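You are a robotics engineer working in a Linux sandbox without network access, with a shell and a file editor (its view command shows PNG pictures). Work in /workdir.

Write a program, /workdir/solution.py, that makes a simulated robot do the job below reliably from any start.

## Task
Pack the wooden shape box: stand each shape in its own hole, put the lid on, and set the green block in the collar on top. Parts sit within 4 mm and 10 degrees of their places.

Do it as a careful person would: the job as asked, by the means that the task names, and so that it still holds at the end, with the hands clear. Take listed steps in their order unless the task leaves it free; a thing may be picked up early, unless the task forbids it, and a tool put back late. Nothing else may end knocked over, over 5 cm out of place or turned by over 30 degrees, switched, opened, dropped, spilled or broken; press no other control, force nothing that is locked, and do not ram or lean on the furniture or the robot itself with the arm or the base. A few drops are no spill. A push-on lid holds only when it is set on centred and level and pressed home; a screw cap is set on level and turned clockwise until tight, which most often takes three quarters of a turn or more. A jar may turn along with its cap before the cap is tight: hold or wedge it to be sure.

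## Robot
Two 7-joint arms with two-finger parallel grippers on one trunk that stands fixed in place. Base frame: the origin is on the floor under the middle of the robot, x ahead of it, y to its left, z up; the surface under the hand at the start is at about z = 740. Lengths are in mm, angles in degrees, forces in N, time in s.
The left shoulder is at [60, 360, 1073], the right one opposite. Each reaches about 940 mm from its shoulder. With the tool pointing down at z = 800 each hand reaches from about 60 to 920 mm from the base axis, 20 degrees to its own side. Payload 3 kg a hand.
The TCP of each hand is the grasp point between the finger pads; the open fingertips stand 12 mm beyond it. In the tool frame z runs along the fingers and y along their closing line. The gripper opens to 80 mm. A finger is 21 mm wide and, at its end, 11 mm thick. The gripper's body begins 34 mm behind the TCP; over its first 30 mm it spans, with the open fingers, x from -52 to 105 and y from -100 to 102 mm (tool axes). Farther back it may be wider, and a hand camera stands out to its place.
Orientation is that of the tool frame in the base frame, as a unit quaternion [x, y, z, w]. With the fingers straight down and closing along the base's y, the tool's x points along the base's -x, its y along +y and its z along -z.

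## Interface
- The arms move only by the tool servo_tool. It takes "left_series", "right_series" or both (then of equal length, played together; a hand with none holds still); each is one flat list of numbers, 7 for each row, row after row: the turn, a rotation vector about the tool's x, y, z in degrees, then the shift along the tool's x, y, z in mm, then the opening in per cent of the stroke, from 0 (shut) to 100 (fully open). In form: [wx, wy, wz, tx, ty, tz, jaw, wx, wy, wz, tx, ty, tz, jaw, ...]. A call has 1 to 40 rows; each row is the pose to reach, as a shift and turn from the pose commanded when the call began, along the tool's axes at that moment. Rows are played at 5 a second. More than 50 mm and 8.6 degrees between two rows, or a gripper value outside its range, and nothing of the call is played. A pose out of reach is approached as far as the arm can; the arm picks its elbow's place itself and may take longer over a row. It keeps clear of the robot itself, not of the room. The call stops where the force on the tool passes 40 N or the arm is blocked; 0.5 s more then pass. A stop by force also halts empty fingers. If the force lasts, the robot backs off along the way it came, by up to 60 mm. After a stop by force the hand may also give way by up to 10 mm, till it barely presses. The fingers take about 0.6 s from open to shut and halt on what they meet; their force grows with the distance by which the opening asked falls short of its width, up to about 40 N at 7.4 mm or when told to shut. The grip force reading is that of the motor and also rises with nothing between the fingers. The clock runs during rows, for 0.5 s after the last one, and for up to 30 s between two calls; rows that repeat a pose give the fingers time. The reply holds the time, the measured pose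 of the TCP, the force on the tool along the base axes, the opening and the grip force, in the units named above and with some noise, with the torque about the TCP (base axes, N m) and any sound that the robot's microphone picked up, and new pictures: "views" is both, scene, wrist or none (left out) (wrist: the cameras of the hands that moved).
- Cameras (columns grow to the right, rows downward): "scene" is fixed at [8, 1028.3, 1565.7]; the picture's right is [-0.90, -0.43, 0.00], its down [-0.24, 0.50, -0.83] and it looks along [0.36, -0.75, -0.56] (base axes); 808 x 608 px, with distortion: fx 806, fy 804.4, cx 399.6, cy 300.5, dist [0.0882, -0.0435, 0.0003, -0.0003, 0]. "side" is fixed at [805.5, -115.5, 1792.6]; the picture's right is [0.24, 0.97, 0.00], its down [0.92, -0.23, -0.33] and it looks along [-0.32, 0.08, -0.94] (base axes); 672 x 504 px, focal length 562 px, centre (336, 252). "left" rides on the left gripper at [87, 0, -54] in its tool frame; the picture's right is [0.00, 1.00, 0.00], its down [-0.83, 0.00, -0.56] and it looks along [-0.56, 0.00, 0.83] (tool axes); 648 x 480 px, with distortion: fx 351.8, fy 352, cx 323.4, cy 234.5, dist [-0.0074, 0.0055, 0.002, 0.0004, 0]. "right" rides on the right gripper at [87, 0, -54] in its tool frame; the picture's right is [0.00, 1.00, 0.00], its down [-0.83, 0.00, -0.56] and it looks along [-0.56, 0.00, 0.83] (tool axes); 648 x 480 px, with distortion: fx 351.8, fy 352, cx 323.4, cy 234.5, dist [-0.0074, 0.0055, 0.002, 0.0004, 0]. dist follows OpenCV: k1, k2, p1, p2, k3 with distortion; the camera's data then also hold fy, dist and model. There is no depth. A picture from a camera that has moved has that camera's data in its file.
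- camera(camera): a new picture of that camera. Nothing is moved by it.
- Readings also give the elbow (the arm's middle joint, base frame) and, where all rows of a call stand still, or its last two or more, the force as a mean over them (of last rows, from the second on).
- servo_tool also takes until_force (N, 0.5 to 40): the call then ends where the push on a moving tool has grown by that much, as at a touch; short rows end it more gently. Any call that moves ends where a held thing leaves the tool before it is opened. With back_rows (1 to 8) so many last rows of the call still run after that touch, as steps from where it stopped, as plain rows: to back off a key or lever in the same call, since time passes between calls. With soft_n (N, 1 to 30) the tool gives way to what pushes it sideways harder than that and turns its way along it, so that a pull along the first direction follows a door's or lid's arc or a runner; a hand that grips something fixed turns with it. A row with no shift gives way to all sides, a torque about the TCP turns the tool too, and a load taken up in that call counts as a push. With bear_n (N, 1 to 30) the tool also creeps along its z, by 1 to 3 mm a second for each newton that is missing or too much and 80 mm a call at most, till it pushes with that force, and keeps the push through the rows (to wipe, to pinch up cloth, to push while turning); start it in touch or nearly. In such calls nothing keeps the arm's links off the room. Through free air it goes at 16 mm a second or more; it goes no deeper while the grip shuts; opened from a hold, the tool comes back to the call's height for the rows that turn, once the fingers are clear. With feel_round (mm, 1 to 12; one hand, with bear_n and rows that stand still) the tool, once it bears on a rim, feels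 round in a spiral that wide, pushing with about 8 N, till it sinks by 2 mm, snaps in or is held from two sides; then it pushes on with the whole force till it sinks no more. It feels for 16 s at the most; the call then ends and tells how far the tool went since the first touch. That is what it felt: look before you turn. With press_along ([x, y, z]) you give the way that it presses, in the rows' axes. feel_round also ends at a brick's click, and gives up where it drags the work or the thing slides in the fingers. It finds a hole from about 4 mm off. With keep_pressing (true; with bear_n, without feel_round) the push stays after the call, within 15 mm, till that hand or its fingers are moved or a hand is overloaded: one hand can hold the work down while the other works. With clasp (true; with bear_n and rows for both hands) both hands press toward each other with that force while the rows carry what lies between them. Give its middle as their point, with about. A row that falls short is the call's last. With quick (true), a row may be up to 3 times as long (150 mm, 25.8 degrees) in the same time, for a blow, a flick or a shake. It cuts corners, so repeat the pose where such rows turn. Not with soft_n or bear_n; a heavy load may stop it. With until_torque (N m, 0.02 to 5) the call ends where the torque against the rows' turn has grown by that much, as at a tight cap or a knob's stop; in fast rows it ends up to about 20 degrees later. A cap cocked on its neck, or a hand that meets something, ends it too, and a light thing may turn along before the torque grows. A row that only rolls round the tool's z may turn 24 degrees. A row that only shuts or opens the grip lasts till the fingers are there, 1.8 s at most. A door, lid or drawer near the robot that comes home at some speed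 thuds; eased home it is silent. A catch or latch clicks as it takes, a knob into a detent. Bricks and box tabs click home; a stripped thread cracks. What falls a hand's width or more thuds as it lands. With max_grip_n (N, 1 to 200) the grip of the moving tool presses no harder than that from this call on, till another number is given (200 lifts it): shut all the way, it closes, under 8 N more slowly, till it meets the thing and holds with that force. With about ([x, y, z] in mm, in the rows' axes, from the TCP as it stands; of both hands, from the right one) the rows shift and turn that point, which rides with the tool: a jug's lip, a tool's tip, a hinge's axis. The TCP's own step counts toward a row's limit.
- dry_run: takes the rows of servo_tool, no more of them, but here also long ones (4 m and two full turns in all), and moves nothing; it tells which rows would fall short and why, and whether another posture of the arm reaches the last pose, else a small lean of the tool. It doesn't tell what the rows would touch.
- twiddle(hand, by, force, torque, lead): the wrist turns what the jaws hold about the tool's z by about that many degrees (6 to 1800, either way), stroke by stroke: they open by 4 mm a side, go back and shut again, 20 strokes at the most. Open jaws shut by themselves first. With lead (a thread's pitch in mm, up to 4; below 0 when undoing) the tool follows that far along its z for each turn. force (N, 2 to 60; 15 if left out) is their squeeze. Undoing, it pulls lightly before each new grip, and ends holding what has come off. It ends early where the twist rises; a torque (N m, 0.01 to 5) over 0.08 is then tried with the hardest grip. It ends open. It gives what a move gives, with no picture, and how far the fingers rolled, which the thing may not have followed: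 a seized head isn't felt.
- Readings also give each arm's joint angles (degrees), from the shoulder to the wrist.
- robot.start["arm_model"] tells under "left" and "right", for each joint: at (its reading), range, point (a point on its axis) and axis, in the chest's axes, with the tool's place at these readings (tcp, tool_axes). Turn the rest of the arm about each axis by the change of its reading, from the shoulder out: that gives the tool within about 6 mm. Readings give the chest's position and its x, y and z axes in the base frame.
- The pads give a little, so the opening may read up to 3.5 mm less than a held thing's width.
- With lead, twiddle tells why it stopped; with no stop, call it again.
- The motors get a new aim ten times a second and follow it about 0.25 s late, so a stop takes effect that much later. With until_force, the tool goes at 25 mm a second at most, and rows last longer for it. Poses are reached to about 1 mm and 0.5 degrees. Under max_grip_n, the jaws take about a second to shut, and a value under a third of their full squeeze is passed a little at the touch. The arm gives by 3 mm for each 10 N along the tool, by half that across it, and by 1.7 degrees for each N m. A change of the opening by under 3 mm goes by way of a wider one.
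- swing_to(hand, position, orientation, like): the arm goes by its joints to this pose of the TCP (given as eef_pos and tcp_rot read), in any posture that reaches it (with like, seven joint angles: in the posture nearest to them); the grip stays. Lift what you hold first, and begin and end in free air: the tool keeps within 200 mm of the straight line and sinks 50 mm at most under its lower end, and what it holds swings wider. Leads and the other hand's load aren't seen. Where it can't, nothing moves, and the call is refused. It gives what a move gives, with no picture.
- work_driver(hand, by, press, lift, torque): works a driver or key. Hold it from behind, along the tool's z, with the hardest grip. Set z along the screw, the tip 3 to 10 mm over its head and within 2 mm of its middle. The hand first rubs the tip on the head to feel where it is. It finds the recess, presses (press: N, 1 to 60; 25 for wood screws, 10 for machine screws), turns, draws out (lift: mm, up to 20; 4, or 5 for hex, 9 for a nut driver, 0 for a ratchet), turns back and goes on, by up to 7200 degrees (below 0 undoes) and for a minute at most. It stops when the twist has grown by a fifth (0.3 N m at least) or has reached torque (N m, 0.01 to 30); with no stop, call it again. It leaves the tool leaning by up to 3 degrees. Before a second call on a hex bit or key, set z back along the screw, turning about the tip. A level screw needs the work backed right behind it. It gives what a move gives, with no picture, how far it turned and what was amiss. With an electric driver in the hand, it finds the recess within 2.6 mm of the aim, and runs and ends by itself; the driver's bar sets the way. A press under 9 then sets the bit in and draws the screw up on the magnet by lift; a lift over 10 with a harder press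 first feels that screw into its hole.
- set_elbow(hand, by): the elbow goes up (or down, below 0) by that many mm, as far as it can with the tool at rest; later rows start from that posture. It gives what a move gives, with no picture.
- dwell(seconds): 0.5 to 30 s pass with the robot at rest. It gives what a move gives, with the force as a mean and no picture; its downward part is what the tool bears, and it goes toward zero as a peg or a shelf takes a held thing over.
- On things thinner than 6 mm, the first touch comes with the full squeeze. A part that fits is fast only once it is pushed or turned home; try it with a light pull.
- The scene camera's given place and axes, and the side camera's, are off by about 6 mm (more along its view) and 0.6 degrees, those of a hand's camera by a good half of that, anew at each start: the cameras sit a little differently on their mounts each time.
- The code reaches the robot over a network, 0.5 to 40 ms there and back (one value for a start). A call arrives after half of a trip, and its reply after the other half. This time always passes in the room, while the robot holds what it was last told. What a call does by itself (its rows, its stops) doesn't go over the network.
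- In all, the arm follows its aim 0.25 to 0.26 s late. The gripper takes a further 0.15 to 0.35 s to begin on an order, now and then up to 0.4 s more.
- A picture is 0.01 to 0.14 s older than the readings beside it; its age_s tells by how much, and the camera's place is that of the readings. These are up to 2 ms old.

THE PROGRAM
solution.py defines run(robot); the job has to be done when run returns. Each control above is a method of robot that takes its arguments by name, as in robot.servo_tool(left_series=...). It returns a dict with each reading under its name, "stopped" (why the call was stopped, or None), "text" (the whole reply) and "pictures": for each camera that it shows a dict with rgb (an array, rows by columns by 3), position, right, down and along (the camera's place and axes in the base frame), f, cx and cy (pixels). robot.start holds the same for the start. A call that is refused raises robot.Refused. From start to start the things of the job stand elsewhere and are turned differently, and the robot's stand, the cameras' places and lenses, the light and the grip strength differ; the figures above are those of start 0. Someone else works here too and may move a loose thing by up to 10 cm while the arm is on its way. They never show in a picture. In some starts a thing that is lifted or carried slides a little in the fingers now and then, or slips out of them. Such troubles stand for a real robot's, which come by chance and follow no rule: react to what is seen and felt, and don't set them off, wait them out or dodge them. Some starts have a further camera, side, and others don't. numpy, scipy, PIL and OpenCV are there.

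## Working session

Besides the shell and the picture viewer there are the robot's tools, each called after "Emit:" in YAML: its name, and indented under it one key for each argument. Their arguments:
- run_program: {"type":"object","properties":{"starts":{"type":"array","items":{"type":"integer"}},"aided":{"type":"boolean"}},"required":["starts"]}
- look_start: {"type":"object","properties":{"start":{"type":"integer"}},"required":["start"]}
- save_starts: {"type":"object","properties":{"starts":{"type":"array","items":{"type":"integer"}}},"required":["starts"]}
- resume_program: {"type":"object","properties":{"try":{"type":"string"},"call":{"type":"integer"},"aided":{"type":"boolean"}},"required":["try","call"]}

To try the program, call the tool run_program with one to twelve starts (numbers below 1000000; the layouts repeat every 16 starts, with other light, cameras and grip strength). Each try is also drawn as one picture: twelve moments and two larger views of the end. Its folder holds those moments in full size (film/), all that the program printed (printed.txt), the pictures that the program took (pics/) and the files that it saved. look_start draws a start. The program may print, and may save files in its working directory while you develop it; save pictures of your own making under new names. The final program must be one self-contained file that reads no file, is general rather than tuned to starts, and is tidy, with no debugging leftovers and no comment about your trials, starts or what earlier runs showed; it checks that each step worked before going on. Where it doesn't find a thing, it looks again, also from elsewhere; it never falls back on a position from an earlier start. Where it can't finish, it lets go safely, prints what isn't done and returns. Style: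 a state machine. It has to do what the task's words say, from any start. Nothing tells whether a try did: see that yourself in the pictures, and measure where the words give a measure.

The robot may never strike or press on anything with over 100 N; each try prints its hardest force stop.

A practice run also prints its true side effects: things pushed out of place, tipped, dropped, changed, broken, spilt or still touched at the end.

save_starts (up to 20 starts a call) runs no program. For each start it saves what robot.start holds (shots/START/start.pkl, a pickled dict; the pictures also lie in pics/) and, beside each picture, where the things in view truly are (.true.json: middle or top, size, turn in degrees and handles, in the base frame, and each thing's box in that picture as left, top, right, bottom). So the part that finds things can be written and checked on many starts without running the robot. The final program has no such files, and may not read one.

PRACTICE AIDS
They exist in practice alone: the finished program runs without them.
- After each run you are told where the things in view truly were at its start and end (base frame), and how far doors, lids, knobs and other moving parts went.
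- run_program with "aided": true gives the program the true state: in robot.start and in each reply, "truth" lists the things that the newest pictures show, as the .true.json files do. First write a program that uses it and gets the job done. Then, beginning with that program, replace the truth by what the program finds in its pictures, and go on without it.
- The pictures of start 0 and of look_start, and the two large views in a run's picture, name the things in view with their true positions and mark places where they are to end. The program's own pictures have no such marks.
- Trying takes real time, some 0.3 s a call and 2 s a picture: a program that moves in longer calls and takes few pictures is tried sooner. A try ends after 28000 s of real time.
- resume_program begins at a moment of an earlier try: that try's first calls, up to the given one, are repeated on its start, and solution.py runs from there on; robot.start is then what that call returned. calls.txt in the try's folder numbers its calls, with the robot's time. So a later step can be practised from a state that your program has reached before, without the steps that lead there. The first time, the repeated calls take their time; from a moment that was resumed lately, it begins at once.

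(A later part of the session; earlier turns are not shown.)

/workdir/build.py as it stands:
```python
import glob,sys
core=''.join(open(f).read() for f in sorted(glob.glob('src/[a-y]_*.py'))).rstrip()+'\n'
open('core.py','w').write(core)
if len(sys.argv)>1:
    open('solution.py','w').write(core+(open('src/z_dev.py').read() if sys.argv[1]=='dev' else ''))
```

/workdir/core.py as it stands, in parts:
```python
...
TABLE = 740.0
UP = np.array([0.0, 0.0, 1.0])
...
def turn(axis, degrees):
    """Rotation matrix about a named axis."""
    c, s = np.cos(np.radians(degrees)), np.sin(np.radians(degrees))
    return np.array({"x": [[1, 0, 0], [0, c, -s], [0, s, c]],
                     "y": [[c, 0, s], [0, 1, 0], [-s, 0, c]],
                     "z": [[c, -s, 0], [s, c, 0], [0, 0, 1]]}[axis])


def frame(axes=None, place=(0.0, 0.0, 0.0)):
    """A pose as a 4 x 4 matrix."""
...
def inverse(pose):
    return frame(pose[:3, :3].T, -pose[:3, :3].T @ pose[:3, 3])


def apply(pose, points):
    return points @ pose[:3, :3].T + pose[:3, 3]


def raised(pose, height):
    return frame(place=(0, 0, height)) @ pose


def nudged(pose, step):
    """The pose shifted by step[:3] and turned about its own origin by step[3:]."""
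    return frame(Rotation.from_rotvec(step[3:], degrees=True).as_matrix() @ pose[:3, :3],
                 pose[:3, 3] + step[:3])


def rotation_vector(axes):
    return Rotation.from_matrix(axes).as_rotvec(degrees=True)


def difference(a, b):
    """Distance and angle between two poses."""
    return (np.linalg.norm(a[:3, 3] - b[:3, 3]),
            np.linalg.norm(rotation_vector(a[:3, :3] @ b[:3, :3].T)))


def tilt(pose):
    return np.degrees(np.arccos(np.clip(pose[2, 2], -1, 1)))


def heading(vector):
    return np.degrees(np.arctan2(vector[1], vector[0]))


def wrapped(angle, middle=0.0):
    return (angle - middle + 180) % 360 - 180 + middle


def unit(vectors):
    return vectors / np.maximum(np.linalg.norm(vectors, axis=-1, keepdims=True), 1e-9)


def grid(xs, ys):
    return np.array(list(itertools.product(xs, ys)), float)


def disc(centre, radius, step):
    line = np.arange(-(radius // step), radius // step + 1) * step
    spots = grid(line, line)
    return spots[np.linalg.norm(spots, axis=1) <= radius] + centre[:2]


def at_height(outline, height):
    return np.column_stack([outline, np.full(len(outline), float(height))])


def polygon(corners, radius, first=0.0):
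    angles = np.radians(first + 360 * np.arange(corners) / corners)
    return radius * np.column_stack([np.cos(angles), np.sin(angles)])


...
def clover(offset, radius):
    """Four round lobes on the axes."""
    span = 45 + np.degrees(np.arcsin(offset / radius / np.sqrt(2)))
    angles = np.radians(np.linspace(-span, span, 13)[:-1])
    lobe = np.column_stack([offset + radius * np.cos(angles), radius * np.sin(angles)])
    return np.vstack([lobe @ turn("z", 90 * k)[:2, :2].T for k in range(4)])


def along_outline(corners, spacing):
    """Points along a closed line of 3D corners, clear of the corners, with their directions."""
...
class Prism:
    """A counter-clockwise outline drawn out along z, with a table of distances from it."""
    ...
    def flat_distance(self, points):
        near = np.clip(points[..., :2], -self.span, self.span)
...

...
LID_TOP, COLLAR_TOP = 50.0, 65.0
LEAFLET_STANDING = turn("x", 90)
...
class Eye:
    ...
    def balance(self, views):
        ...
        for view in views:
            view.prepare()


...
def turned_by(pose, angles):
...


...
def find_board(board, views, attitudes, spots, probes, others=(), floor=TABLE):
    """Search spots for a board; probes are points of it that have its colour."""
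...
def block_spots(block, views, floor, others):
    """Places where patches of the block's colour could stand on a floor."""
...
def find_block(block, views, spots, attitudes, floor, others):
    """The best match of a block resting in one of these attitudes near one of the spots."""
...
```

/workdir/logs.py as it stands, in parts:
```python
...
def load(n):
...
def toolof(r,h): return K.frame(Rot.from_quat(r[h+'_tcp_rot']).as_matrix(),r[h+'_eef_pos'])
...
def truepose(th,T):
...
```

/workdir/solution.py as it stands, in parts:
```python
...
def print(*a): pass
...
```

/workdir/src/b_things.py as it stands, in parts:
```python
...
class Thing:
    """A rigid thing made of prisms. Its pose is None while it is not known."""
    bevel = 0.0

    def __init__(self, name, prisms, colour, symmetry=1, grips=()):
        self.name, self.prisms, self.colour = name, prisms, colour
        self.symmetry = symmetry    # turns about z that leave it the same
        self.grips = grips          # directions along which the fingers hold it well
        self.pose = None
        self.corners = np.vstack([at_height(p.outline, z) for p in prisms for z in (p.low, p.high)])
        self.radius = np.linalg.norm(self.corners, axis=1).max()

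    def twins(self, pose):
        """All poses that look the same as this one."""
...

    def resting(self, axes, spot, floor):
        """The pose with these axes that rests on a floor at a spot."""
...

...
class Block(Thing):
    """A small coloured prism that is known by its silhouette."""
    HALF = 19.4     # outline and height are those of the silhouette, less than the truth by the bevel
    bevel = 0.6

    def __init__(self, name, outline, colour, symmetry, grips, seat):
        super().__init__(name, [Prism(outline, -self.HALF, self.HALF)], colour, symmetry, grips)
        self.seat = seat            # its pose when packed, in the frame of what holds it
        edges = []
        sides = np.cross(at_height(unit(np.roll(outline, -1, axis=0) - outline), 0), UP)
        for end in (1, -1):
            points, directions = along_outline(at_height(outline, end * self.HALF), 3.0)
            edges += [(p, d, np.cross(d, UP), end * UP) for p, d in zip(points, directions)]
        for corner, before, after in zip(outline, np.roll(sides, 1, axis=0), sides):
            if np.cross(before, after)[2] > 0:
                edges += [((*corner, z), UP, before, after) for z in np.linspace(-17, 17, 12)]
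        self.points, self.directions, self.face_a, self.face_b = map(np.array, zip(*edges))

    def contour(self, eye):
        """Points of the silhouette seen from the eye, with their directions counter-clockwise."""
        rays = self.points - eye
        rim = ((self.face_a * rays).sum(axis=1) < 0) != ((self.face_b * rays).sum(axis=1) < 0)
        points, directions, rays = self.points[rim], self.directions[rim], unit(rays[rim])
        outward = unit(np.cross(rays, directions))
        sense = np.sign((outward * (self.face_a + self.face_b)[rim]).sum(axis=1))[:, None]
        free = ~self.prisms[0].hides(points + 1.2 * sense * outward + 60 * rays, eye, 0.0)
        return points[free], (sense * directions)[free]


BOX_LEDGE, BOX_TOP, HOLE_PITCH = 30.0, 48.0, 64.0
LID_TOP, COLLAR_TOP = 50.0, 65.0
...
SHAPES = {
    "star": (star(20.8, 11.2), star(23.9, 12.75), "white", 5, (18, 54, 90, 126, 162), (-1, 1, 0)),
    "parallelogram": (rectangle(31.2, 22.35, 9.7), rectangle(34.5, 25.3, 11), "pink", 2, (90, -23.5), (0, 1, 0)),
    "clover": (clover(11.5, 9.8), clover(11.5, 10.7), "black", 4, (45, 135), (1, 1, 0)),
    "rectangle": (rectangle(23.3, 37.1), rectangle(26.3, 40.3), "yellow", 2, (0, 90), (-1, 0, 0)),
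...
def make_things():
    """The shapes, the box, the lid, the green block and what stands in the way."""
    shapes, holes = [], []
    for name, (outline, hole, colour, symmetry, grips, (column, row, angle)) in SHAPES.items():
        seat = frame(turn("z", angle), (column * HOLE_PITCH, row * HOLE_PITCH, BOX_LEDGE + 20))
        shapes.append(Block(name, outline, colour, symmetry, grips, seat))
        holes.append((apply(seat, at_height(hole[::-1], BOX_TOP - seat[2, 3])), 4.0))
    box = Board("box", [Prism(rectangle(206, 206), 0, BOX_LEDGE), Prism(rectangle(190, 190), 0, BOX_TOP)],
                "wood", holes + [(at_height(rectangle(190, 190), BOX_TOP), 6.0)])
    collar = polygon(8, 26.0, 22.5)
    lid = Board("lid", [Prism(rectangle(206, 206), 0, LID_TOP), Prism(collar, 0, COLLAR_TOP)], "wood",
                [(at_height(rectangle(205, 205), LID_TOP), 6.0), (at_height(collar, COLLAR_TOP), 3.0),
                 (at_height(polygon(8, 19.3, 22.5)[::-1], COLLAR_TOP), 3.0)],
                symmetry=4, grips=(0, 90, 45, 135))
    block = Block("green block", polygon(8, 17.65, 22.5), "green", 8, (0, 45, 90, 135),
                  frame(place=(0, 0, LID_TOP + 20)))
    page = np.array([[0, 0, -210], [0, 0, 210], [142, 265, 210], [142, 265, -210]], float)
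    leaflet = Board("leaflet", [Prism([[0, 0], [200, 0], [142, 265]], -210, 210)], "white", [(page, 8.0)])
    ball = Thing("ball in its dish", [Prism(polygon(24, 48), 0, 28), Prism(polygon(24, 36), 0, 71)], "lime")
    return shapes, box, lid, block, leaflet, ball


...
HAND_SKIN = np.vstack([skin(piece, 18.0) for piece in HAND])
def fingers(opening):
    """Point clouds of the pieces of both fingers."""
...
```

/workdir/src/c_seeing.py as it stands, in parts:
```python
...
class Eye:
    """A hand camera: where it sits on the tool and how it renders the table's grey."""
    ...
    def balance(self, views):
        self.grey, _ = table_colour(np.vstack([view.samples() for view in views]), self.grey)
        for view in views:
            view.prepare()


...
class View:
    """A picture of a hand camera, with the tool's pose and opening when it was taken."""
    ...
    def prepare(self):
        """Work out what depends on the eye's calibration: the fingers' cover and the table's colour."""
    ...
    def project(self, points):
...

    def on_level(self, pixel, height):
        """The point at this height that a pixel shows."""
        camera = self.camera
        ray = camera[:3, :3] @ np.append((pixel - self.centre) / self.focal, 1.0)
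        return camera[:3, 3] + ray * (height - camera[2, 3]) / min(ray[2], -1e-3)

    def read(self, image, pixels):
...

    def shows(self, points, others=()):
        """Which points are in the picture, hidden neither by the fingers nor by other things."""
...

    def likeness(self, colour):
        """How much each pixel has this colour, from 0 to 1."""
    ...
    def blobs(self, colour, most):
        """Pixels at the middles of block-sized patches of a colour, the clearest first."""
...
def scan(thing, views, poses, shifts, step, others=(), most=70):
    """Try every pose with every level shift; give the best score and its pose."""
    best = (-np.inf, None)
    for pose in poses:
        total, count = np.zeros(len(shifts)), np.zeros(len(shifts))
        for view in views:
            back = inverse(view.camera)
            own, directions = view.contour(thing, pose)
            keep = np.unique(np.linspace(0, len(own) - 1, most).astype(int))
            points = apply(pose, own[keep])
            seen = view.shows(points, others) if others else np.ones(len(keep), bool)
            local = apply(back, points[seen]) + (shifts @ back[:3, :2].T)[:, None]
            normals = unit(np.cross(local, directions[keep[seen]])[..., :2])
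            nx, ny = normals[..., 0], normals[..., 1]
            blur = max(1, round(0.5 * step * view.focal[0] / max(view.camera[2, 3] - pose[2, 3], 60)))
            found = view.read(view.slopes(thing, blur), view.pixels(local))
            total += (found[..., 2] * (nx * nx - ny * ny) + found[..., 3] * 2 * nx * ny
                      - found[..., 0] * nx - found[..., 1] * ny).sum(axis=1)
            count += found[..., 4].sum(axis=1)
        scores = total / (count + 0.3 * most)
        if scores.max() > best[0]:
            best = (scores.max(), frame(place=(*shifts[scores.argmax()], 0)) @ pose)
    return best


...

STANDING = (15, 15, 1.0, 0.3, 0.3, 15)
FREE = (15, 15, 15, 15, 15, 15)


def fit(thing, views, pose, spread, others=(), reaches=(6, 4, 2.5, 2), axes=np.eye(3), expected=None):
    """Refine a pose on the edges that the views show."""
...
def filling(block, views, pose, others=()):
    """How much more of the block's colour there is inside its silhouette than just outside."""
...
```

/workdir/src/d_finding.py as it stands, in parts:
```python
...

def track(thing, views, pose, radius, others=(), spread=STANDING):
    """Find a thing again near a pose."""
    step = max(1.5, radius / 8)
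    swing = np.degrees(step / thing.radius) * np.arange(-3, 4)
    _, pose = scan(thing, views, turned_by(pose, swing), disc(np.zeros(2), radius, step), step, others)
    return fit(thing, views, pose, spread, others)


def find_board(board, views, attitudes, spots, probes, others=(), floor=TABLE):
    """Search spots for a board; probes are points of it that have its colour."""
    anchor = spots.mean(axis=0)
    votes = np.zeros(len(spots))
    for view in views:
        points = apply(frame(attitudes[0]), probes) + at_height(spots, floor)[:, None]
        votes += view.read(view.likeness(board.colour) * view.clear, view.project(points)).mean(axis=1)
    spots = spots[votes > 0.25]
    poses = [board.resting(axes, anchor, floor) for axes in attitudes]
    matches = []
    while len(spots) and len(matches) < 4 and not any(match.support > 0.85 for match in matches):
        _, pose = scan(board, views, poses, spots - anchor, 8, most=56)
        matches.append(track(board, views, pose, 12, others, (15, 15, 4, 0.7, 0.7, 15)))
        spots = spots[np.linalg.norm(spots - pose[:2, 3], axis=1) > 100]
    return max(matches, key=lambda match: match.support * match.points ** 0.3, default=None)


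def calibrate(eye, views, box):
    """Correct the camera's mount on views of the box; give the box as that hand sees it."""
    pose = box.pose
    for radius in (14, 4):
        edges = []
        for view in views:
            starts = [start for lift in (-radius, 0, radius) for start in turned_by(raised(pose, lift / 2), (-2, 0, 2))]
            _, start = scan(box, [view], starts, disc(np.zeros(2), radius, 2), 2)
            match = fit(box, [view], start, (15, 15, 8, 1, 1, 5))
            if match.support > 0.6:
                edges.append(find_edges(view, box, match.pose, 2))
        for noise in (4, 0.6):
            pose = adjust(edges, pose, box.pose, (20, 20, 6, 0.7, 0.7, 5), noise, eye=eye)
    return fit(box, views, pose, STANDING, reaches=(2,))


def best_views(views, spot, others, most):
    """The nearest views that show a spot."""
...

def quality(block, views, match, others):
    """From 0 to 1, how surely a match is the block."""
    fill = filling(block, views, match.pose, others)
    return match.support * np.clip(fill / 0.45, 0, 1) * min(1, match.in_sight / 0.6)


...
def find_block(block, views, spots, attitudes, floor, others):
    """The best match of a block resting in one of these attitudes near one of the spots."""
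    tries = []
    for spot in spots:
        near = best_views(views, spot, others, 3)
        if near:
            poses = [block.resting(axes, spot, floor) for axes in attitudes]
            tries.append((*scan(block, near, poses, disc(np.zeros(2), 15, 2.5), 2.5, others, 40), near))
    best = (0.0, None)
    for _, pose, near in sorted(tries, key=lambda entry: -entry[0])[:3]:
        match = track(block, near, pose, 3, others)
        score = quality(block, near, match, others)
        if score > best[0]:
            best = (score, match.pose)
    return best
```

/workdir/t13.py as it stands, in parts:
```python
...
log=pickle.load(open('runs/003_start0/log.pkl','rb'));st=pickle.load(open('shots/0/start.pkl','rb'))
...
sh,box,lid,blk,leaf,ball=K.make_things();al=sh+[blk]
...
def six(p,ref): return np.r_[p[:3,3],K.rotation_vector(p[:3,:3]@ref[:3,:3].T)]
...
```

```bash
cd /workdir; python3 - <<'E'
s=open('src/b_things.py').read()
a=s.index('    HALF = 19.4');b=s.index('        self.seat = seat')
s=s[:a]+'''
    def __init__(self, name, outline, colour, symmetry, grips, seat):
        # The silhouette is smaller than the block by its bevel, and by the sheen on round black sides.
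        self.bevel, sheen = (0.0, 0.3) if colour == "black" else (0.6, 0.0)
        half = BLOCK_HEIGHT / 2 - self.bevel
        super().__init__(name, [Prism(outline, -half, half)], colour, symmetry, grips)
'''+s[b:]
s=s.replace("end * self.HALF","end * half")
s=s.replace('''edges += [((*corner, z), UP, before, after) for z in np.linspace(-17, 17, 12)]''','''edges += [((*corner, z) - sheen * unit(before + after), UP, before, after)
                          for z in np.linspace(-17, 17, 12)]''')
s=s.replace("clover(11.5, 9.8)","clover(11.5, 9.62)")
s=s.replace('''        self.points, self.directions, self.face_a, self.face_b = map(np.array, zip(*edges))
''','''        self.points, self.directions, self.face_a, self.face_b = map(np.array, zip(*edges))
        self.flip = self.find_flip()

    def find_flip(self):
        """The half turn that leaves the block the same upside down; None if it has a right way up."""
        for axis in "xy":
            if np.abs(self.prisms[0].flat_distance(self.corners @ turn(axis, 180))).max() < 1:
                return frame(turn(axis, 180))
        return None
''')
s=s.replace("BOX_LEDGE, BOX_TOP, HOLE_PITCH","BLOCK_HEIGHT = 40.0\nBOX_LEDGE, BOX_TOP, HOLE_PITCH")
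s=s.replace("BOX_LEDGE + 20","BOX_LEDGE + BLOCK_HEIGHT / 2").replace("LID_TOP + 20","LID_TOP + BLOCK_HEIGHT / 2")
s=s.replace('''    bevel = 0.0

    def __init__(self, name, prisms, colour, symmetry=1, grips=()):''','''    bevel = 0.0
    flip = None

    def __init__(self, name, prisms, colour, symmetry=1, grips=(), seat=None, berth=0.0):''')
s=s.replace('''        self.pose = None
        self.corners''','''        self.seat = seat            # its pose when packed, in the frame of what holds it
        self.berth = berth          # extra room to be kept from it
        self.pose = None
        self.corners''')
s=s.replace("colour, symmetry, grips)\n        self.seat = seat            # its pose when packed, in the frame of what holds it\n","colour, symmetry, grips, seat)\n")
s=s.replace("symmetry=4, grips=(0, 90, 45, 135))","symmetry=4, grips=(0, 90, 45, 135), seat=frame(place=(0, 0, BOX_LEDGE)))")
s=s.replace('"white", [(page, 8.0)])','"white",\n                    [(page, 8.0)], berth=9.0)').replace('0, 71)], "lime")','0, 71)], "lime",\n                 berth=6.0)')
s=s.replace('''        self.radius = np.linalg.norm(self.corners, axis=1).max()
''','''        self.radius = np.linalg.norm(self.corners, axis=1).max()
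        self.hull = np.vstack([self.corners] + [along_outline(at_height(p.outline, p.low), 12)[0] for p in prisms])
''')
open('src/b_things.py','w').write(s)

s=open('src/c_seeing.py').read()
s=s.replace('''STANDING = (15, 15, 1.0, 0.3, 0.3, 15)
FREE = (15, 15, 15, 15, 15, 15)
''','''# How far a pose may be off, along and about three axes.
RESTING = (15, 15, 0.03, 0.01, 0.01, 15)
STANDING = (15, 15, 1.0, 0.3, 0.3, 15)
FREE = (15, 15, 15, 15, 15, 15)
''')
s=s.replace('''    def on_level(self, pixel, height):
        """The point at this height that a pixel shows."""
        camera = self.camera
        ray = camera[:3, :3] @ np.append((pixel - self.centre) / self.focal, 1.0)
        return camera[:3, 3] + ray * (height - camera[2, 3]) / min(ray[2], -1e-3)
''','''    def ray(self, pixel):
        return unit(self.camera[:3, :3] @ np.append((pixel - self.centre) / self.focal, 1.0))

    def on_level(self, pixel, height):
        """The point at this height that a pixel shows."""
        eye, ray = self.camera[:3, 3], self.ray(pixel)
        return eye + ray * (height - eye[2]) / min(ray[2], -1e-3)
''')
s=s.replace('''    """Try every pose with every level shift; give the best score and its pose."""
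    best = (-np.inf, None)
''','''    """Try every pose with every level shift; give the scores and poses, the best first."""
    results = []
''')
s=s.replace('''        if scores.max() > best[0]:
            best = (scores.max(), frame(place=(*shifts[scores.argmax()], 0)) @ pose)
    return best
''','''        results.append((scores.max(), frame(place=(*shifts[scores.argmax()], 0)) @ pose))
    return sorted(results, key=lambda result: -result[0])
''')
open('src/c_seeing.py','w').write(s)

s=open('src/d_finding.py').read()
s=s.replace("step), step, others)\n","step), step, others)[0]\n").replace("most=56)","most=56)[0]").replace("radius, 2), 2)\n","radius, 2), 2)[0]\n").replace("2.5, others, 40), near","2.5, others, 40)[0], near")
s=s.replace("others=(), spread=STANDING):","others=(), spread=RESTING):")
s=s.replace('''    return fit(box, views, pose, STANDING, reaches=(2,))''','''        for view in views:
            view.prepare()
    return fit(box, views, pose, STANDING, reaches=(2,))''')
s=s.replace('''def quality(block, views, match, others):
    """From 0 to 1, how surely a match is the block."""
    fill = filling(block, views, match.pose, others)
    return match.support * np.clip(fill / 0.45, 0, 1) * min(1, match.in_sight / 0.6)
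''','''def quality(thing, views, match, others=(), in_sight=0.6):
    """From 0 to 1, how surely a match is the thing; so much of a block's contour should be in sight."""
    if isinstance(thing, Board):
        return match.support * min(1, match.points / 30)
    fill = filling(thing, views, match.pose, others)
    return match.support * np.clip(fill / 0.45, 0, 1) * min(1, match.in_sight / in_sight)
''')
s+='''def crossings(block, views, floor):
    """Places where the sight lines to patches of the block's colour meet, the best seen first."""
    lines = [(view.camera[:3, 3], view.ray(pixel)) for view in views for pixel in view.blobs(block.colour, 5)]
    spots = []
    for (a, u), (b, v) in itertools.combinations(lines, 2):
        if np.linalg.norm(a - b) > 40 and u @ v < 0.985:
            s, t = np.linalg.lstsq(np.column_stack([u, -v]), b - a, rcond=None)[0]
            spot = (a + s * u + b + t * v) / 2
            if np.linalg.norm(a + s * u - spot) < 7 and floor < spot[2] < floor + 125:
                probes = spot + np.vstack([np.eye(3), -np.eye(3)]) * 6
                votes = sum(view.read(view.likeness(block.colour) * view.clear, view.project(probes)).mean()
                            for view in views)
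                spots.append((votes, spot))
    distinct = []
    for _, spot in sorted(spots, key=lambda entry: -entry[0]):
        if all(np.linalg.norm(spot - known) > 14 for known in distinct):
            distinct.append(spot)
    return distinct


def any_attitude(block):
    """Attitudes spread over all the ways in which a block can lie."""
    slants = np.arange(0, 91 if block.flip is not None else 181, 22.5)
    spins = np.arange(0, 360 / block.symmetry, 15)
    return [turn("z", bearing) @ turn("y", slant) @ turn("z", spin) for slant in slants
            for bearing in np.linspace(0, 360, 1 + round(17 * np.sin(np.radians(slant))), endpoint=False)
            for spin in spins]


def find_tumbled(block, views, spots, others):
    """The best match of a block in any attitude near one of the spots, from several views."""
    best = (0.0, None)
    for spot in spots:
        near = best_views(views, spot, (), 3)
        if len(near) < 2 or best[0] > 0.75:
            continue
        poses = [frame(axes, spot) for axes in any_attitude(block)]
        for _, pose in scan(block, near, poses, disc(np.zeros(2), 6, 3), 6, most=36)[:12]:
            match = fit(block, near, pose, FREE, others, reaches=(10, 8, 6, 4, 2.5, 2))
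            score = quality(block, near, match, others, 0.45)
            if score > best[0]:
                best = (score, match.pose)
    return best


def find_hold(thing, view, hold, others, trusted):
    """Where a thing sits in the tool's frame, given where it was thought to sit, and how surely."""
    axes, start = view.tool[:3, :3], view.tool @ hold
    loose = (10, 3, 10, 3, 10, 6)

    def attempt(pose, spread):
        match = fit(thing, [view], pose, spread, others, (12, 8, 5, 3, 2), axes)
        return quality(thing, [view], match, others, 0.35), match.pose

    score, pose = attempt(start, loose)
    if score < 0.7:
        spins = (-30, -15, 0, 15, 30) if isinstance(thing, Block) else (0,)
        poses = [view.tool @ nudged(hold @ frame(turn("z", spin)), np.array([0, 0, sink, 0, pitch, 0]))
                 for sink in range(-6, 16, 3) for pitch in range(-30, 31, 6) for spin in spins]
        ranked = scan(thing, [view], poses, np.outer(np.arange(-12, 13, 2), axes[:2, 0]), 2.5, most=50)
        score, pose = max([(score, pose)] + [attempt(found, loose) for _, found in ranked[:4]], key=lambda t: t[0])
    if trusted and isinstance(thing, Block):
        slid = axes[:, 2] @ (pose - start)[:3, 3], tilt(inverse(start) @ pose)
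        if abs(slid[0]) < 2 and slid[1] < 4.5:
            spin = turn("z", heading((inverse(start) @ pose)[:, 0]))
            start = frame(start[:3, :3] @ spin, pose[:3, 3] - slid[0] * axes[:, 2])
            pose = fit(thing, [view], start, (3, 3, 0.1, 0.2, 0.2, 2), others, (4, 2.5, 2), axes).pose
    return score, inverse(view.tool) @ pose


'''
open('src/d_finding.py','w').write(s)
E
cat > src/e_moving.py <<'E'
# ---------------------------------------------------------------------------- moving

STROKE = 80.0
DOWN = np.diag([-1.0, 1.0, -1.0])


class Trouble(Exception):
    """A move could not be made as planned."""


def tool_axes(yaw, pitch=0.0, roll=0.0):
    """Tool axes; at zero the fingers point down with the camera toward the robot. Pitch lifts the camera."""
    return turn("z", yaw) @ turn("y", pitch) @ turn("x", roll) @ DOWN


def clearance(tool, opening, things, floor, load=None):
    """The least room, up to 30 mm, between the gripper with its load and these things or the floor."""
    points = apply(tool, np.vstack(fingers(opening) + [HAND_SKIN] + ([] if load is None else [load])))
    room = min(30.0, points[:, 2].min() - floor)
    for thing in things:
        near = points[np.linalg.norm(points - thing.pose[:3, 3], axis=1) < thing.radius + thing.berth + room]
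        if len(near):
            room = min(room, thing.distance(near).min() - thing.berth)
    return room


class Arm:
    """One arm with its gripper and camera."""
    UPPER_ARM, FOREARM, FOREARM_DIP, WRIST_OFFSET, TOOL_LENGTH = 326.6, 392.8, 12.1, 88.0, 207.0

    def __init__(self, robot, side):
        self.robot, self.side = robot, side
        sign = 1 if side == "left" else -1
        chest = frame(np.array(robot.start["chest axes"], float).T, robot.start["chest position"])
        self.shoulder = apply(chest, np.array([60.0, 360.0 * sign, 0.0]))
        self.twist_middle = -45.0 * sign
        self.rest = frame(tool_axes(0), (380, 480 * sign, 1030))
        self.opening = STROKE
        self.take_readings(robot.start)
        pictures = robot.start["pictures"]
        self.eye = Eye(self.pose, pictures[side] if side in pictures else robot.camera(camera=side)["pictures"][side])

    def take_readings(self, reply):
        self.pose = frame(Rotation.from_quat(reply[self.side + "_tcp_rot"]).as_matrix(), reply[self.side + "_eef_pos"])
        self.width = reply[self.side + "_grip_width"]

    def posture(self, tool):
        """For a tool pose: the wrist's distance from the shoulder, its bend, and the last joint's twist."""
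        axis = tool[:3, 2]
        flange = tool[:3, 3] - self.TOOL_LENGTH * axis - self.shoulder
        forearm = unit(flange * (1, 1, 0))
        for _ in range(3):
            inward = unit((forearm @ axis) * axis - forearm)
            wrist = flange + self.WRIST_OFFSET * inward
            stretch = np.linalg.norm(wrist)
            cosine = (stretch ** 2 + self.FOREARM ** 2 - self.UPPER_ARM ** 2) / (2 * stretch * self.FOREARM)
            slope = np.arcsin(wrist[2] / stretch) - np.arccos(min(cosine, 1)) - np.radians(self.FOREARM_DIP)
            forearm = unit(wrist * (1, 1, 0)) * np.cos(slope) + UP * np.sin(slope)
        twist = heading((inward @ tool[:3, 0], inward @ tool[:3, 1]))
        return stretch, np.degrees(np.arccos(forearm @ axis)), wrapped(twist, self.twist_middle)

    def strain(self, tool):
        """A cost that grows toward the limits of the arm, and is infinite beyond them."""
        stretch, bend, twist = self.posture(tool)
        twist = abs(twist - self.twist_middle)
        if not 255 < stretch < 711 or bend < 10 or twist > 148:
            return np.inf
        return (max(0, stretch - 685) ** 2 / 60 + max(0, 290 - stretch) / 4 + max(0, 22 - bend)
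                + max(0, twist - 105) ** 2 / 150)

    def coordinates(self, tool):
        """Place, yaw, pitch and roll, with the yaw counted so that the last joint can follow it."""
        yaw, pitch, roll = Rotation.from_matrix(tool[:3, :3] @ DOWN).as_euler("ZYX", degrees=True)
        middle = heading(tool[:3, 3] - self.shoulder) + self.posture(tool)[2]
        return np.array([*tool[:3, 3], wrapped(yaw, middle), pitch, roll])

    def path(self, corners, pace):
        """Poses at most pace apart on straight legs from here through the corners, easing off at each."""
        poses = []
        stops = [self.coordinates(pose) for pose in [self.pose, *corners]]
        for a, b in zip(stops, stops[1:]):
            rows = max(np.linalg.norm(b[:3] - a[:3]) / pace, np.abs(b[3:] - a[3:]).sum() / 8.2)
            if rows > 0.02 or not poses:
                times = np.linspace(0, 1, int(np.ceil(1.35 * rows + 0.01)) + 1)[1:]
                shares = np.append(times - 0.35 * np.sin(2 * np.pi * times) / (2 * np.pi), 1.0)
                poses += [frame(tool_axes(*point[3:]), point[:3]) for point in a + np.outer(shares, b - a)]
        return poses

    def series(self, poses):
        back = inverse(self.pose)
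        jaw = 100 * np.clip(self.opening / STROKE, 0, 1)
        rows = [(*rotation_vector(step[:3, :3]), *step[:3, 3], jaw) for step in (back @ pose for pose in poses)]
        return {self.side + "_series": [float(number) for row in rows for number in row]}

    def play(self, poses, picture=False, **guards):
        """One call of the servo; gives why it stopped, if it did, and the view."""
        try:
            reply = self.robot.servo_tool(**self.series(poses), views="wrist" if picture else "none", **guards)
        except self.robot.Refused as refusal:
            raise Trouble(str(refusal)) from refusal
        self.take_readings(reply)
        shot = reply["pictures"].get(self.side) if picture else None
        return reply["stopped"], None if shot is None else View(self.eye, shot, self.pose[:3, 3], self.width)

    def follow(self, poses, picture=False, check=False):
        """Go through the poses in free air, in as many calls as it takes."""
        view = None
        while poses:
            count = 1
            while count < min(len(poses), 38) and difference(poses[count], self.pose)[1] < 165:
                count += 1
            part, poses = poses[:count], poses[count:]
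            if check and "fall short" in self.robot.dry_run(**self.series(part))["text"]:
                raise Trouble("the way is out of reach")
            stopped, view = self.play(part + part[-1:], picture and not poses)
            distance, angle = difference(self.pose, part[-1])
            if stopped or distance > 9 or angle > 4:
                raise Trouble(stopped or "the pose was not reached")
        return view

    def go(self, goal, picture=False, pace=25):
        return self.follow(self.path([goal], pace), picture)

    def feel(self, corners, force):
        """Go slowly through the corners until something is touched; tell whether it was."""
        stopped, _ = self.play(self.path(corners, 5)[:40], until_force=force)
        return stopped is not None

    def grip(self, opening):
        self.opening = opening
        self.play([self.pose] * 3)

    def viewpoint(self, target, distance, twist, pitch):
        """A pose within reach from which the camera looks at a target."""
        axes = tool_axes(heading(target - self.shoulder) + twist, pitch)
        place = target - axes @ (distance * self.eye.mount[:3, 2] + self.eye.mount[:3, 3])
        return self.within(frame(axes, place), 300, 690)

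    def within(self, tool, nearest, farthest):
        """The pose, shifted level until the wrist is between these distances from the shoulder."""
        outward = unit((tool[:3, 3] - self.shoulder) * (1, 1, 0))
        for _ in range(80):
            stretch = self.posture(tool)[0]
            if nearest <= stretch <= farthest:
                break
            tool = frame(place=outward * (10 if stretch < nearest else -10)) @ tool
        return tool


E
python3 build.py; python3 - <<'E'
import re
s=open('t13.py').read()
s=s[:s.index("ims=[]")]+'''
for nm,b in(('oval',sh[6]),('rect',sh[3]),('star',sh[0]),('clover',sh[2]),('lid',lid)):
    for tag in('above','pre'):
        v=V.get(nm+' '+tag)
        m=K.track(b,[v],b.pose,6);b.pose=m.pose;print(nm,tag,m.pose[:3,3],'%.1f'%K.heading(m.pose[:,0]),'%.2f'%K.quality(b,[v],m,()),m.points,end=' ')
    ref=h=K.inverse(V[nm+' shut'].tool if nm+' shut' in V else V[nm+' low'].tool)@b.pose;print('   ref',ref[:3,3],b.flip is None)
    for tag in('up','over','hover'):
        v=V.get(nm+' '+tag)
        if v is None: continue
        q,h=K.find_hold(b,v,h,(),True);print('  ',tag,six(h,ref),'%.2f'%q)
    q,h2=K.find_hold(b,v,K.nudged(h,np.array([5,0,-7,0,15,0])),(),True);print('   from afar',six(h2,h)-np.r_[h[:3,3],0,0,0],'%.2f'%q)
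class R: start=st
a=K.Arm(R,'right')
for h,r,t in log[4:60:9]:
    if h=='right': print(np.array(a.posture(toolof(r,h))),r[h+'_joint angles'][4:])
'''
open('t13.py','w').write(s)
E
python3 t13.py
```

```text
0.998780487804878 [ 4.89 -2.43 -0.74]
oval above [ 557.2  -176.48  760.  ] -105.0 0.86 64 oval pre [ 557.45 -175.97  760.01] -105.0 0.83 64    ref [-1.19  0.23 18.39] False
   up [-0.23  0.21 18.25 -0.05 -0.09  0.28] 0.98
   over [-0.32  0.34 18.22 -0.05 -0.16  0.78] 0.95
   hover [-0.13  0.29 18.2  -0.07 -0.18 -0.31] 0.93
   from afar [ 0.16 -0.27 -0.32 -0.82  0.51  0.69] 0.93
rect above [ 618.57 -368.86  760.  ] 117.8 1.00 64 rect pre [ 618.74 -368.63  760.01] 117.7 1.00 64    ref [-0.6   0.55 16.29] False
   up [-0.24  0.1  16.28  0.05  0.   -0.22] 0.97
   over [-0.37  0.02 16.34  0.05  0.03 -1.45] 1.00
   hover [-0.26  0.09 16.28  0.04  0.   -0.33] 0.88
   from afar [ 0.53  0.21 -0.91 -0.32  3.22 -0.45] 0.88
star above [ 720.38 -332.92  760.  ] 171.9 0.94 70 star pre [ 720.24 -333.01  759.99] 172.0 0.97 64    ref [-1.73  0.82 17.11] False
   up [-2.22  2.52 17.01 -0.04  0.03 -2.57] 1.00
   over [-1.97  2.65 16.95 -0.07  0.01 -2.27] 0.86
   hover [-1.89  2.61 16.91 -0.08  0.02 -2.29] 0.91
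   from afar [ 0.2  -0.01 -0.15 -0.18 -0.09 -0.19] 0.91
clover above [413.81  21.21 760.  ] 39.8 0.80 75 clover pre [413.56  21.39 759.99] 40.0 0.90 70    ref [ 3.43  0.48 17.22] False
   up [ 3.37  0.03 17.14 -0.01 -0.04  0.02] 1.00
   over [ 3.53  0.08 17.08  0.02 -0.07  0.04] 0.84
   hover [ 3.52  0.07 17.07  0.09 -0.09 -0.12] 0.84
   from afar [ 0.12 -0.05  0.13  0.6  -1.61  0.59] 0.84
lid above [554.81 269.58 740.01] -105.9 0.95 184 lid pre [554.71 270.38 740.01] -107.0 0.67 143    ref [-1.29 -6.27 61.78] True
   up [-1.57 -3.95 62.04  0.43 -0.4  -0.87] 0.70
   over [-1.3  -3.99 67.1   0.41 -0.45 -0.91] 0.77
   hover [-1.5  -3.98 67.18  0.39 -0.52 -0.86] 0.75
   from afar [-0.  0.  0.  0. -0.  0.] 0.75
[697.35  96.51 -28.12] [-0.1, 95.5, 34.2]
[521.21  35.21  50.89] [-26.2, 38.6, -33.6]
[479.37  24.73  29.38] [-12.6, 25.4, -20.4]
[610.29  50.96 -40.04] [-11.6, 51.7, 46.7]
[661.54  53.99 -19.02] [-13.4, 54.8, 25.3]
[443.2   21.02 -51.23] [-12.6, 21.5, 60.6]
[596.86  41.11  16.85] [-15.4, 42.2, -7.6]
```

```bash
cd /workdir; python3 - <<'E'
import pickle,numpy as np
st=pickle.load(open('shots/0/start.pkl','rb'))
m=st['arm_model']['right'];print({k:(v if k!='joints' else [j['range'] for j in v]) for k,v in m.items()} if isinstance(m,dict) else m)
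m=st['arm_model']['left'];print([j['range'] for j in m['joints']]);print(list(st.keys()))
E
df -h /workdir | tail -1
```

```text
{'at': [0.58, -16.18, 4.7, 148.46, 1.77, 47.69, 3.88], 'range': [[-164.0, 164.0], [-99.0, 99.0], [-164.0, 164.0], [6.0, 174.0], [-164.0, 164.0], [-33.0, 179.0], [-209.0, 119.0]], 'point': [[60.0, -360.0, 0.0], [60.0, -360.0, 0.0], [-28.1, -360.9, 303.5], [50.8, -353.3, 326.4], [389.3, -327.7, 128.8], [389.3, -327.7, 128.8], [477.1, -321.7, 21.8]], 'axis': [[0.0, 0.0, 1.0], [-0.0101, 0.9999, 0.0], [-0.2786, -0.0028, 0.9604], [-0.0888, 0.9958, -0.0228], [0.7377, 0.0503, -0.6733], [-0.0681, 0.9977, 0.0], [-0.0002, -0.0001, -1.0]], 'slides': [False, False, False, False, False, False, False], 'tcp': [477.1, -321.7, -78.2], 'tool_axes': [[-1.0, -0.0003, 0.0002], [-0.0003, 1.0, -0.0001], [-0.0002, -0.0001, -1.0]]}
/dev/vda        252G  2.2G   79G   3% /Traceback (most recent call last):
  File "<stdin>", line 4, in <module>
KeyError: 'joints'
```

```bash
cd /workdir; python3 - <<'E'
s=open('src/e_moving.py').read()
a=s.index('        forearm = unit(flange * (1, 1, 0))');b=s.index('    def strain')
s=s[:a]+'''        outward = unit(flange * (1, 1, 0))
        inward = unit((outward @ axis) * axis - outward)
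        wrist = flange + self.WRIST_OFFSET * inward
        stretch = np.linalg.norm(wrist)
        cosine = (stretch ** 2 + self.FOREARM ** 2 - self.UPPER_ARM ** 2) / (2 * stretch * self.FOREARM)
        slope = np.degrees(np.arcsin(wrist[2] / stretch) - np.arccos(min(cosine, 1))) - self.FOREARM_DIP
        bend = slope - heading((outward @ axis, axis[2]))
        twist = heading((inward @ tool[:3, 0], inward @ tool[:3, 1]))
        return stretch, wrapped(bend), wrapped(twist, self.twist_middle)

'''+s[b:]
s=s.replace("bend < 10 or twist > 148","bend < -20 or twist > 146").replace("max(0, 22 - bend)","max(0, -bend)")
open('src/e_moving.py','w').write(s)
E
cat > src/f_planning.py <<'E'
# ---------------------------------------------------------------------------- planning

LOOK_HEIGHT = 85.0      # of the hand over its place when it looks at a thing
RELEASE = 7.0           # by so much the fingers open to let go
SLIGHT_TILT = 25.0      # up to this a thing counts as standing


@dataclass
class Grasp:
    arm: Arm
    tool: np.ndarray
    width: float
    opening: float
    cost: float


@dataclass
class Plan:
    thing: Thing
    grasp: Grasp
    goal: np.ndarray
    packs: bool         # the goal is the thing's seat, not a stop on the table
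    cost: float


def right_way_up(thing, pose):
    """The same pose with the thing's top upward, if both its ends are alike."""
    return pose @ thing.flip if pose[2, 2] < 0 and thing.flip is not None else pose


def ways_to_hold(thing, pitches):
    """Tool poses that hold the thing near an end, each with the width held and a cost."""
    axes, middle = thing.pose[:3, :3], thing.pose[:3, 3]
    part = thing.prisms[-1]
    if SLIGHT_TILT < tilt(thing.pose) < 180 - SLIGHT_TILT:
        across = unit(np.cross(UP, axes[:, 2]))
        options = [(across, UP, axes[:, 2] * end * 10 + UP * lift, lift / 2) for end in (1, -1) for lift in (0, 4, 8)
                   if end * axes[2, 2] > -0.3]
    else:
        top = axes[:, 2] * np.sign(axes[2, 2])
        depth = 4.5 if isinstance(thing, Block) else 1.5
        options = [(axes @ turn("z", angle)[:, 0], top, top * (part.high - depth), 0.0) for angle in thing.grips]
    for closing, top, offset, cost in options:
        extent = part.outline @ (closing @ axes)[:2]
        width = np.ptp(extent) + 0.7
        place = middle + offset + closing * (extent.max() + extent.min()) / 2
        for side, pitch in itertools.product((1, -1), pitches):
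            upright = np.column_stack([np.cross(top, side * closing), side * closing, -top])
            yield frame(upright @ turn("y", pitch), place + top * abs(pitch) / 12 * abs(top @ axes[:, 2])), width, cost


class Planner:
    """Chooses grasps, places and routes among the things whose poses are known."""
    PITCHES = (0, 10, -10, 20, -20, 28, -28, 36)

    def __init__(self, arms, things):
        self.arms, self.things = arms, things
        self.floor = TABLE
        self.failures = []      # arm and tool pose of what did not work
        self.bare = lambda spot: True

    def around(self, *left_out):
        return [thing for thing in self.things if thing.pose is not None and thing not in left_out]

    def reluctance(self, arm, tool):
        """The cost of a tool pose, apart from the room that it has."""
        cost = arm.strain(tool) + (180 - tilt(tool)) * 0.35
        if np.isfinite(cost):
            cost += 14 * sum(failed is arm and np.all(np.less(difference(pose, tool), (20, 15)))
                             for failed, pose in self.failures)
        return cost

    def grasps(self, thing, pitches):
        """The grasps that are within reach and have room."""
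        others, grasps = self.around(thing), []
        for tool, width, cost in ways_to_hold(thing, pitches):
            if thing.distance(apply(tool, HAND_SKIN)).min() < 4:
                continue
            for arm in self.arms:
                effort = self.reluctance(arm, tool)
                if not np.isfinite(effort + arm.strain(raised(tool, LOOK_HEIGHT))):
                    continue
                effort += cost + np.linalg.norm(arm.pose[:2, 3] - tool[:2, 3]) / 150
                effort += abs(arm.coordinates(tool)[3] - arm.coordinates(arm.pose)[3]) / 70
                for play, penalty in ((13, 0), (7, 6)):
                    room = clearance(tool, width + play, others, self.floor - 4)
                    if room > 1:
                        grasps.append(Grasp(arm, tool, width, width + play, effort + penalty + 2.5 * max(0, 7 - room)))
                    if room >= 7:
                        break
        return sorted(grasps, key=lambda grasp: grasp.cost)

    def placing(self, arm, thing, hold, width, goals, limit=np.inf):
        """The cheapest of the goals for a thing held like this, as its cost and pose."""
        best = (limit, None)
        tools = [(goal, goal @ inverse(hold)) for goal in goals]
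        for effort, goal, tool in sorted(((self.reluctance(arm, tool), goal, tool) for goal, tool in tools),
                                         key=lambda entry: entry[0]):
            if effort >= best[0]:
                break
            room = clearance(raised(tool, 3), width + RELEASE, self.around(thing), self.floor)
            cost = effort + 3 * max(0, 5 - room)
            if room > 0.5 and cost < best[0] and np.isfinite(arm.strain(raised(tool, LOOK_HEIGHT))):
                best = (cost, goal)
        return best

    def cheapest(self, thing, grasps, goals_for, packs):
        best = None
        for grasp in grasps:
            limit = np.inf if best is None else best.cost - grasp.cost
            if limit <= 0:
                break
            hold = inverse(grasp.tool) @ thing.pose
            cost, goal = self.placing(grasp.arm, thing, hold, grasp.width, goals_for(grasp), limit)
            if goal is not None:
                best = Plan(thing, grasp, goal, packs, grasp.cost + cost)
        return best

    def direct(self, thing, seat):
        """A plan that takes a standing thing straight to its seat."""
        if tilt(thing.pose) > SLIGHT_TILT:
            return None
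        return self.cheapest(thing, self.grasps(thing, self.PITCHES), lambda grasp: thing.twins(seat), True)

    def free_spots(self, thing):
        """Bare places on the table with room for a thing, those first that both arms reach well."""
        spots = grid(np.arange(330, 700, 30), np.arange(-450, 560, 30))
        points = at_height(spots, self.floor + 15)
        room = np.min([other.distance(points) for other in self.around(thing)], axis=0) - thing.radius
        far = np.max([np.linalg.norm(spots - arm.shoulder[:2], axis=1) for arm in self.arms], axis=0)
        cost = np.maximum(far, 620) / 10 + np.maximum(75 - room, 0) + np.maximum(400 - spots[:, 0], 0) / 10
        chosen = []
        for index in np.argsort(cost):
            if (room[index] > 20 and all(np.linalg.norm(spots[index] - spot) > 70 for spot in chosen)
                    and self.bare(spots[index], thing.radius + 10)):
                chosen.append(spots[index])
                if len(chosen) == 5:
                    break
        return chosen

    def on_table(self, thing, attitude, spot, yaws=range(0, 360, 30)):
        return [thing.resting(turn("z", yaw) @ attitude, spot, self.floor) for yaw in yaws]

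    def relay(self, thing, seat):
        """A plan that stands a thing on the table so that it can go to its seat from there."""
        lying = tilt(thing.pose) > SLIGHT_TILT
        grasps = self.grasps(thing, (44, 48, 52, 38, 30, 20, 0) if lying else self.PITCHES)
        ends = [np.eye(3)] + ([thing.flip[:3, :3]] if lying and thing.flip is not None else [])
        best, start = None, thing.pose
        for spot in self.free_spots(thing)[:3] if grasps else ():
            for yaw, end in itertools.product(range(0, 360 // thing.symmetry, 30), ends):
                goals = self.on_table(thing, end, spot, yaw + np.arange(0, 360, 360 / thing.symmetry))
                plan = self.cheapest(thing, grasps[:40], lambda grasp: goals, False)
                if plan and (best is None or plan.cost + 3 < best.cost):
                    thing.pose = right_way_up(thing, plan.goal)
                    onward = self.direct(thing, seat)
                    thing.pose = start
                    plan.cost += onward.cost + 15 if onward else np.inf
                    if onward and (best is None or plan.cost < best.cost):
                        best = plan
            if best:
                break
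        return best

    def rearrange(self, thing):
        """A plan that lays a tumbled thing in the open, where it can be stood up."""
        axis = thing.pose[:3, 2]
        standing = abs(axis[2]) > np.cos(np.radians(SLIGHT_TILT))
        grasps = self.grasps(thing, (-28, -36, -40) if standing else self.PITCHES)
        spots = self.free_spots(thing)[:2]

        def goals_for(grasp):
            level = unit(np.cross(grasp.tool[:3, 1], UP)) if standing else unit(axis * (1, 1, 0))
            goals = []
            for target in (level, -level) if standing else (level,):
                laying = Rotation.align_vectors([target], [axis])[0].as_matrix() @ thing.pose[:3, :3]
                yaws = np.array([0, 45, -45, 180, 135, -135]) - heading(target)
                goals += [goal for spot in spots for goal in self.on_table(thing, laying, spot, yaws)
                          if goal[0, 2] < 0 or thing.flip is not None]
            return goals

        return self.cheapest(thing, grasps[:40], goals_for, False)

    def plan(self, thing, seat):
        """The next move of a thing toward its seat."""
        plans = [self.direct(thing, seat)]
        if not plans[0] or plans[0].cost > 45:
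            plans.append(self.relay(thing, seat))
        plans = [plan for plan in plans if plan]
        if not plans and tilt(thing.pose) > SLIGHT_TILT:
            return self.rearrange(thing)
        return min(plans, key=lambda plan: plan.cost, default=None)

    def route(self, arm, goal, carried=None, hold=None):
        """Corners of a free way to a pose: up, across, perhaps nearer the body, and down."""
        load = None if carried is None else apply(hold, carried.hull)
        opening = max(arm.opening, arm.width)
        for height, detour in itertools.product((125, 140, 160, 190, 240, 300), (False, True)):
            first, last = (raised(pose, max(0, self.floor + height - pose[2, 3])) for pose in (arm.pose, goal))
            corners = [first] + [arm.within(pose, 380, 540) for pose in (first, last) if detour] + [last]
            level = arm.path(corners, 25)[len(arm.path(corners[:1], 25)):]
            if all(250 < arm.posture(pose)[0] < 713
                   and clearance(pose, opening, self.around(carried), self.floor, load) > 11 for pose in level):
                return corners + [goal]
        raise Trouble("there is no free way")


E
cat > src/g_job.py <<'E'
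# ---------------------------------------------------------------------------- the job

# Where the cameras go to survey the table: hand, the camera's place, pitch.
SURVEY = [("right", (400, -220, 1110), 24), ("right", (580, -200, 1110), 12),
          ("left", (430, 440, 1130), 18), ("left", (580, 230, 1110), 12), ("left", (400, 150, 1110), 24)]
WIDER_SURVEY = [("left", (260, 300, 1130), 26), ("left", (600, 480, 1150), 14), ("left", (500, 0, 1130), 18),
                ("right", (620, 0, 1130), 16), ("right", (260, -100, 1130), 26), ("right", (540, -420, 1150), 14)]
# Views of the box for calibration: twist, pitch, distance.
CALIBRATION = [(-65, 8, 230), (0, 24, 230), (0, -8, 260), (65, 8, 230)]
MOST_TRIES = 12         # for each thing
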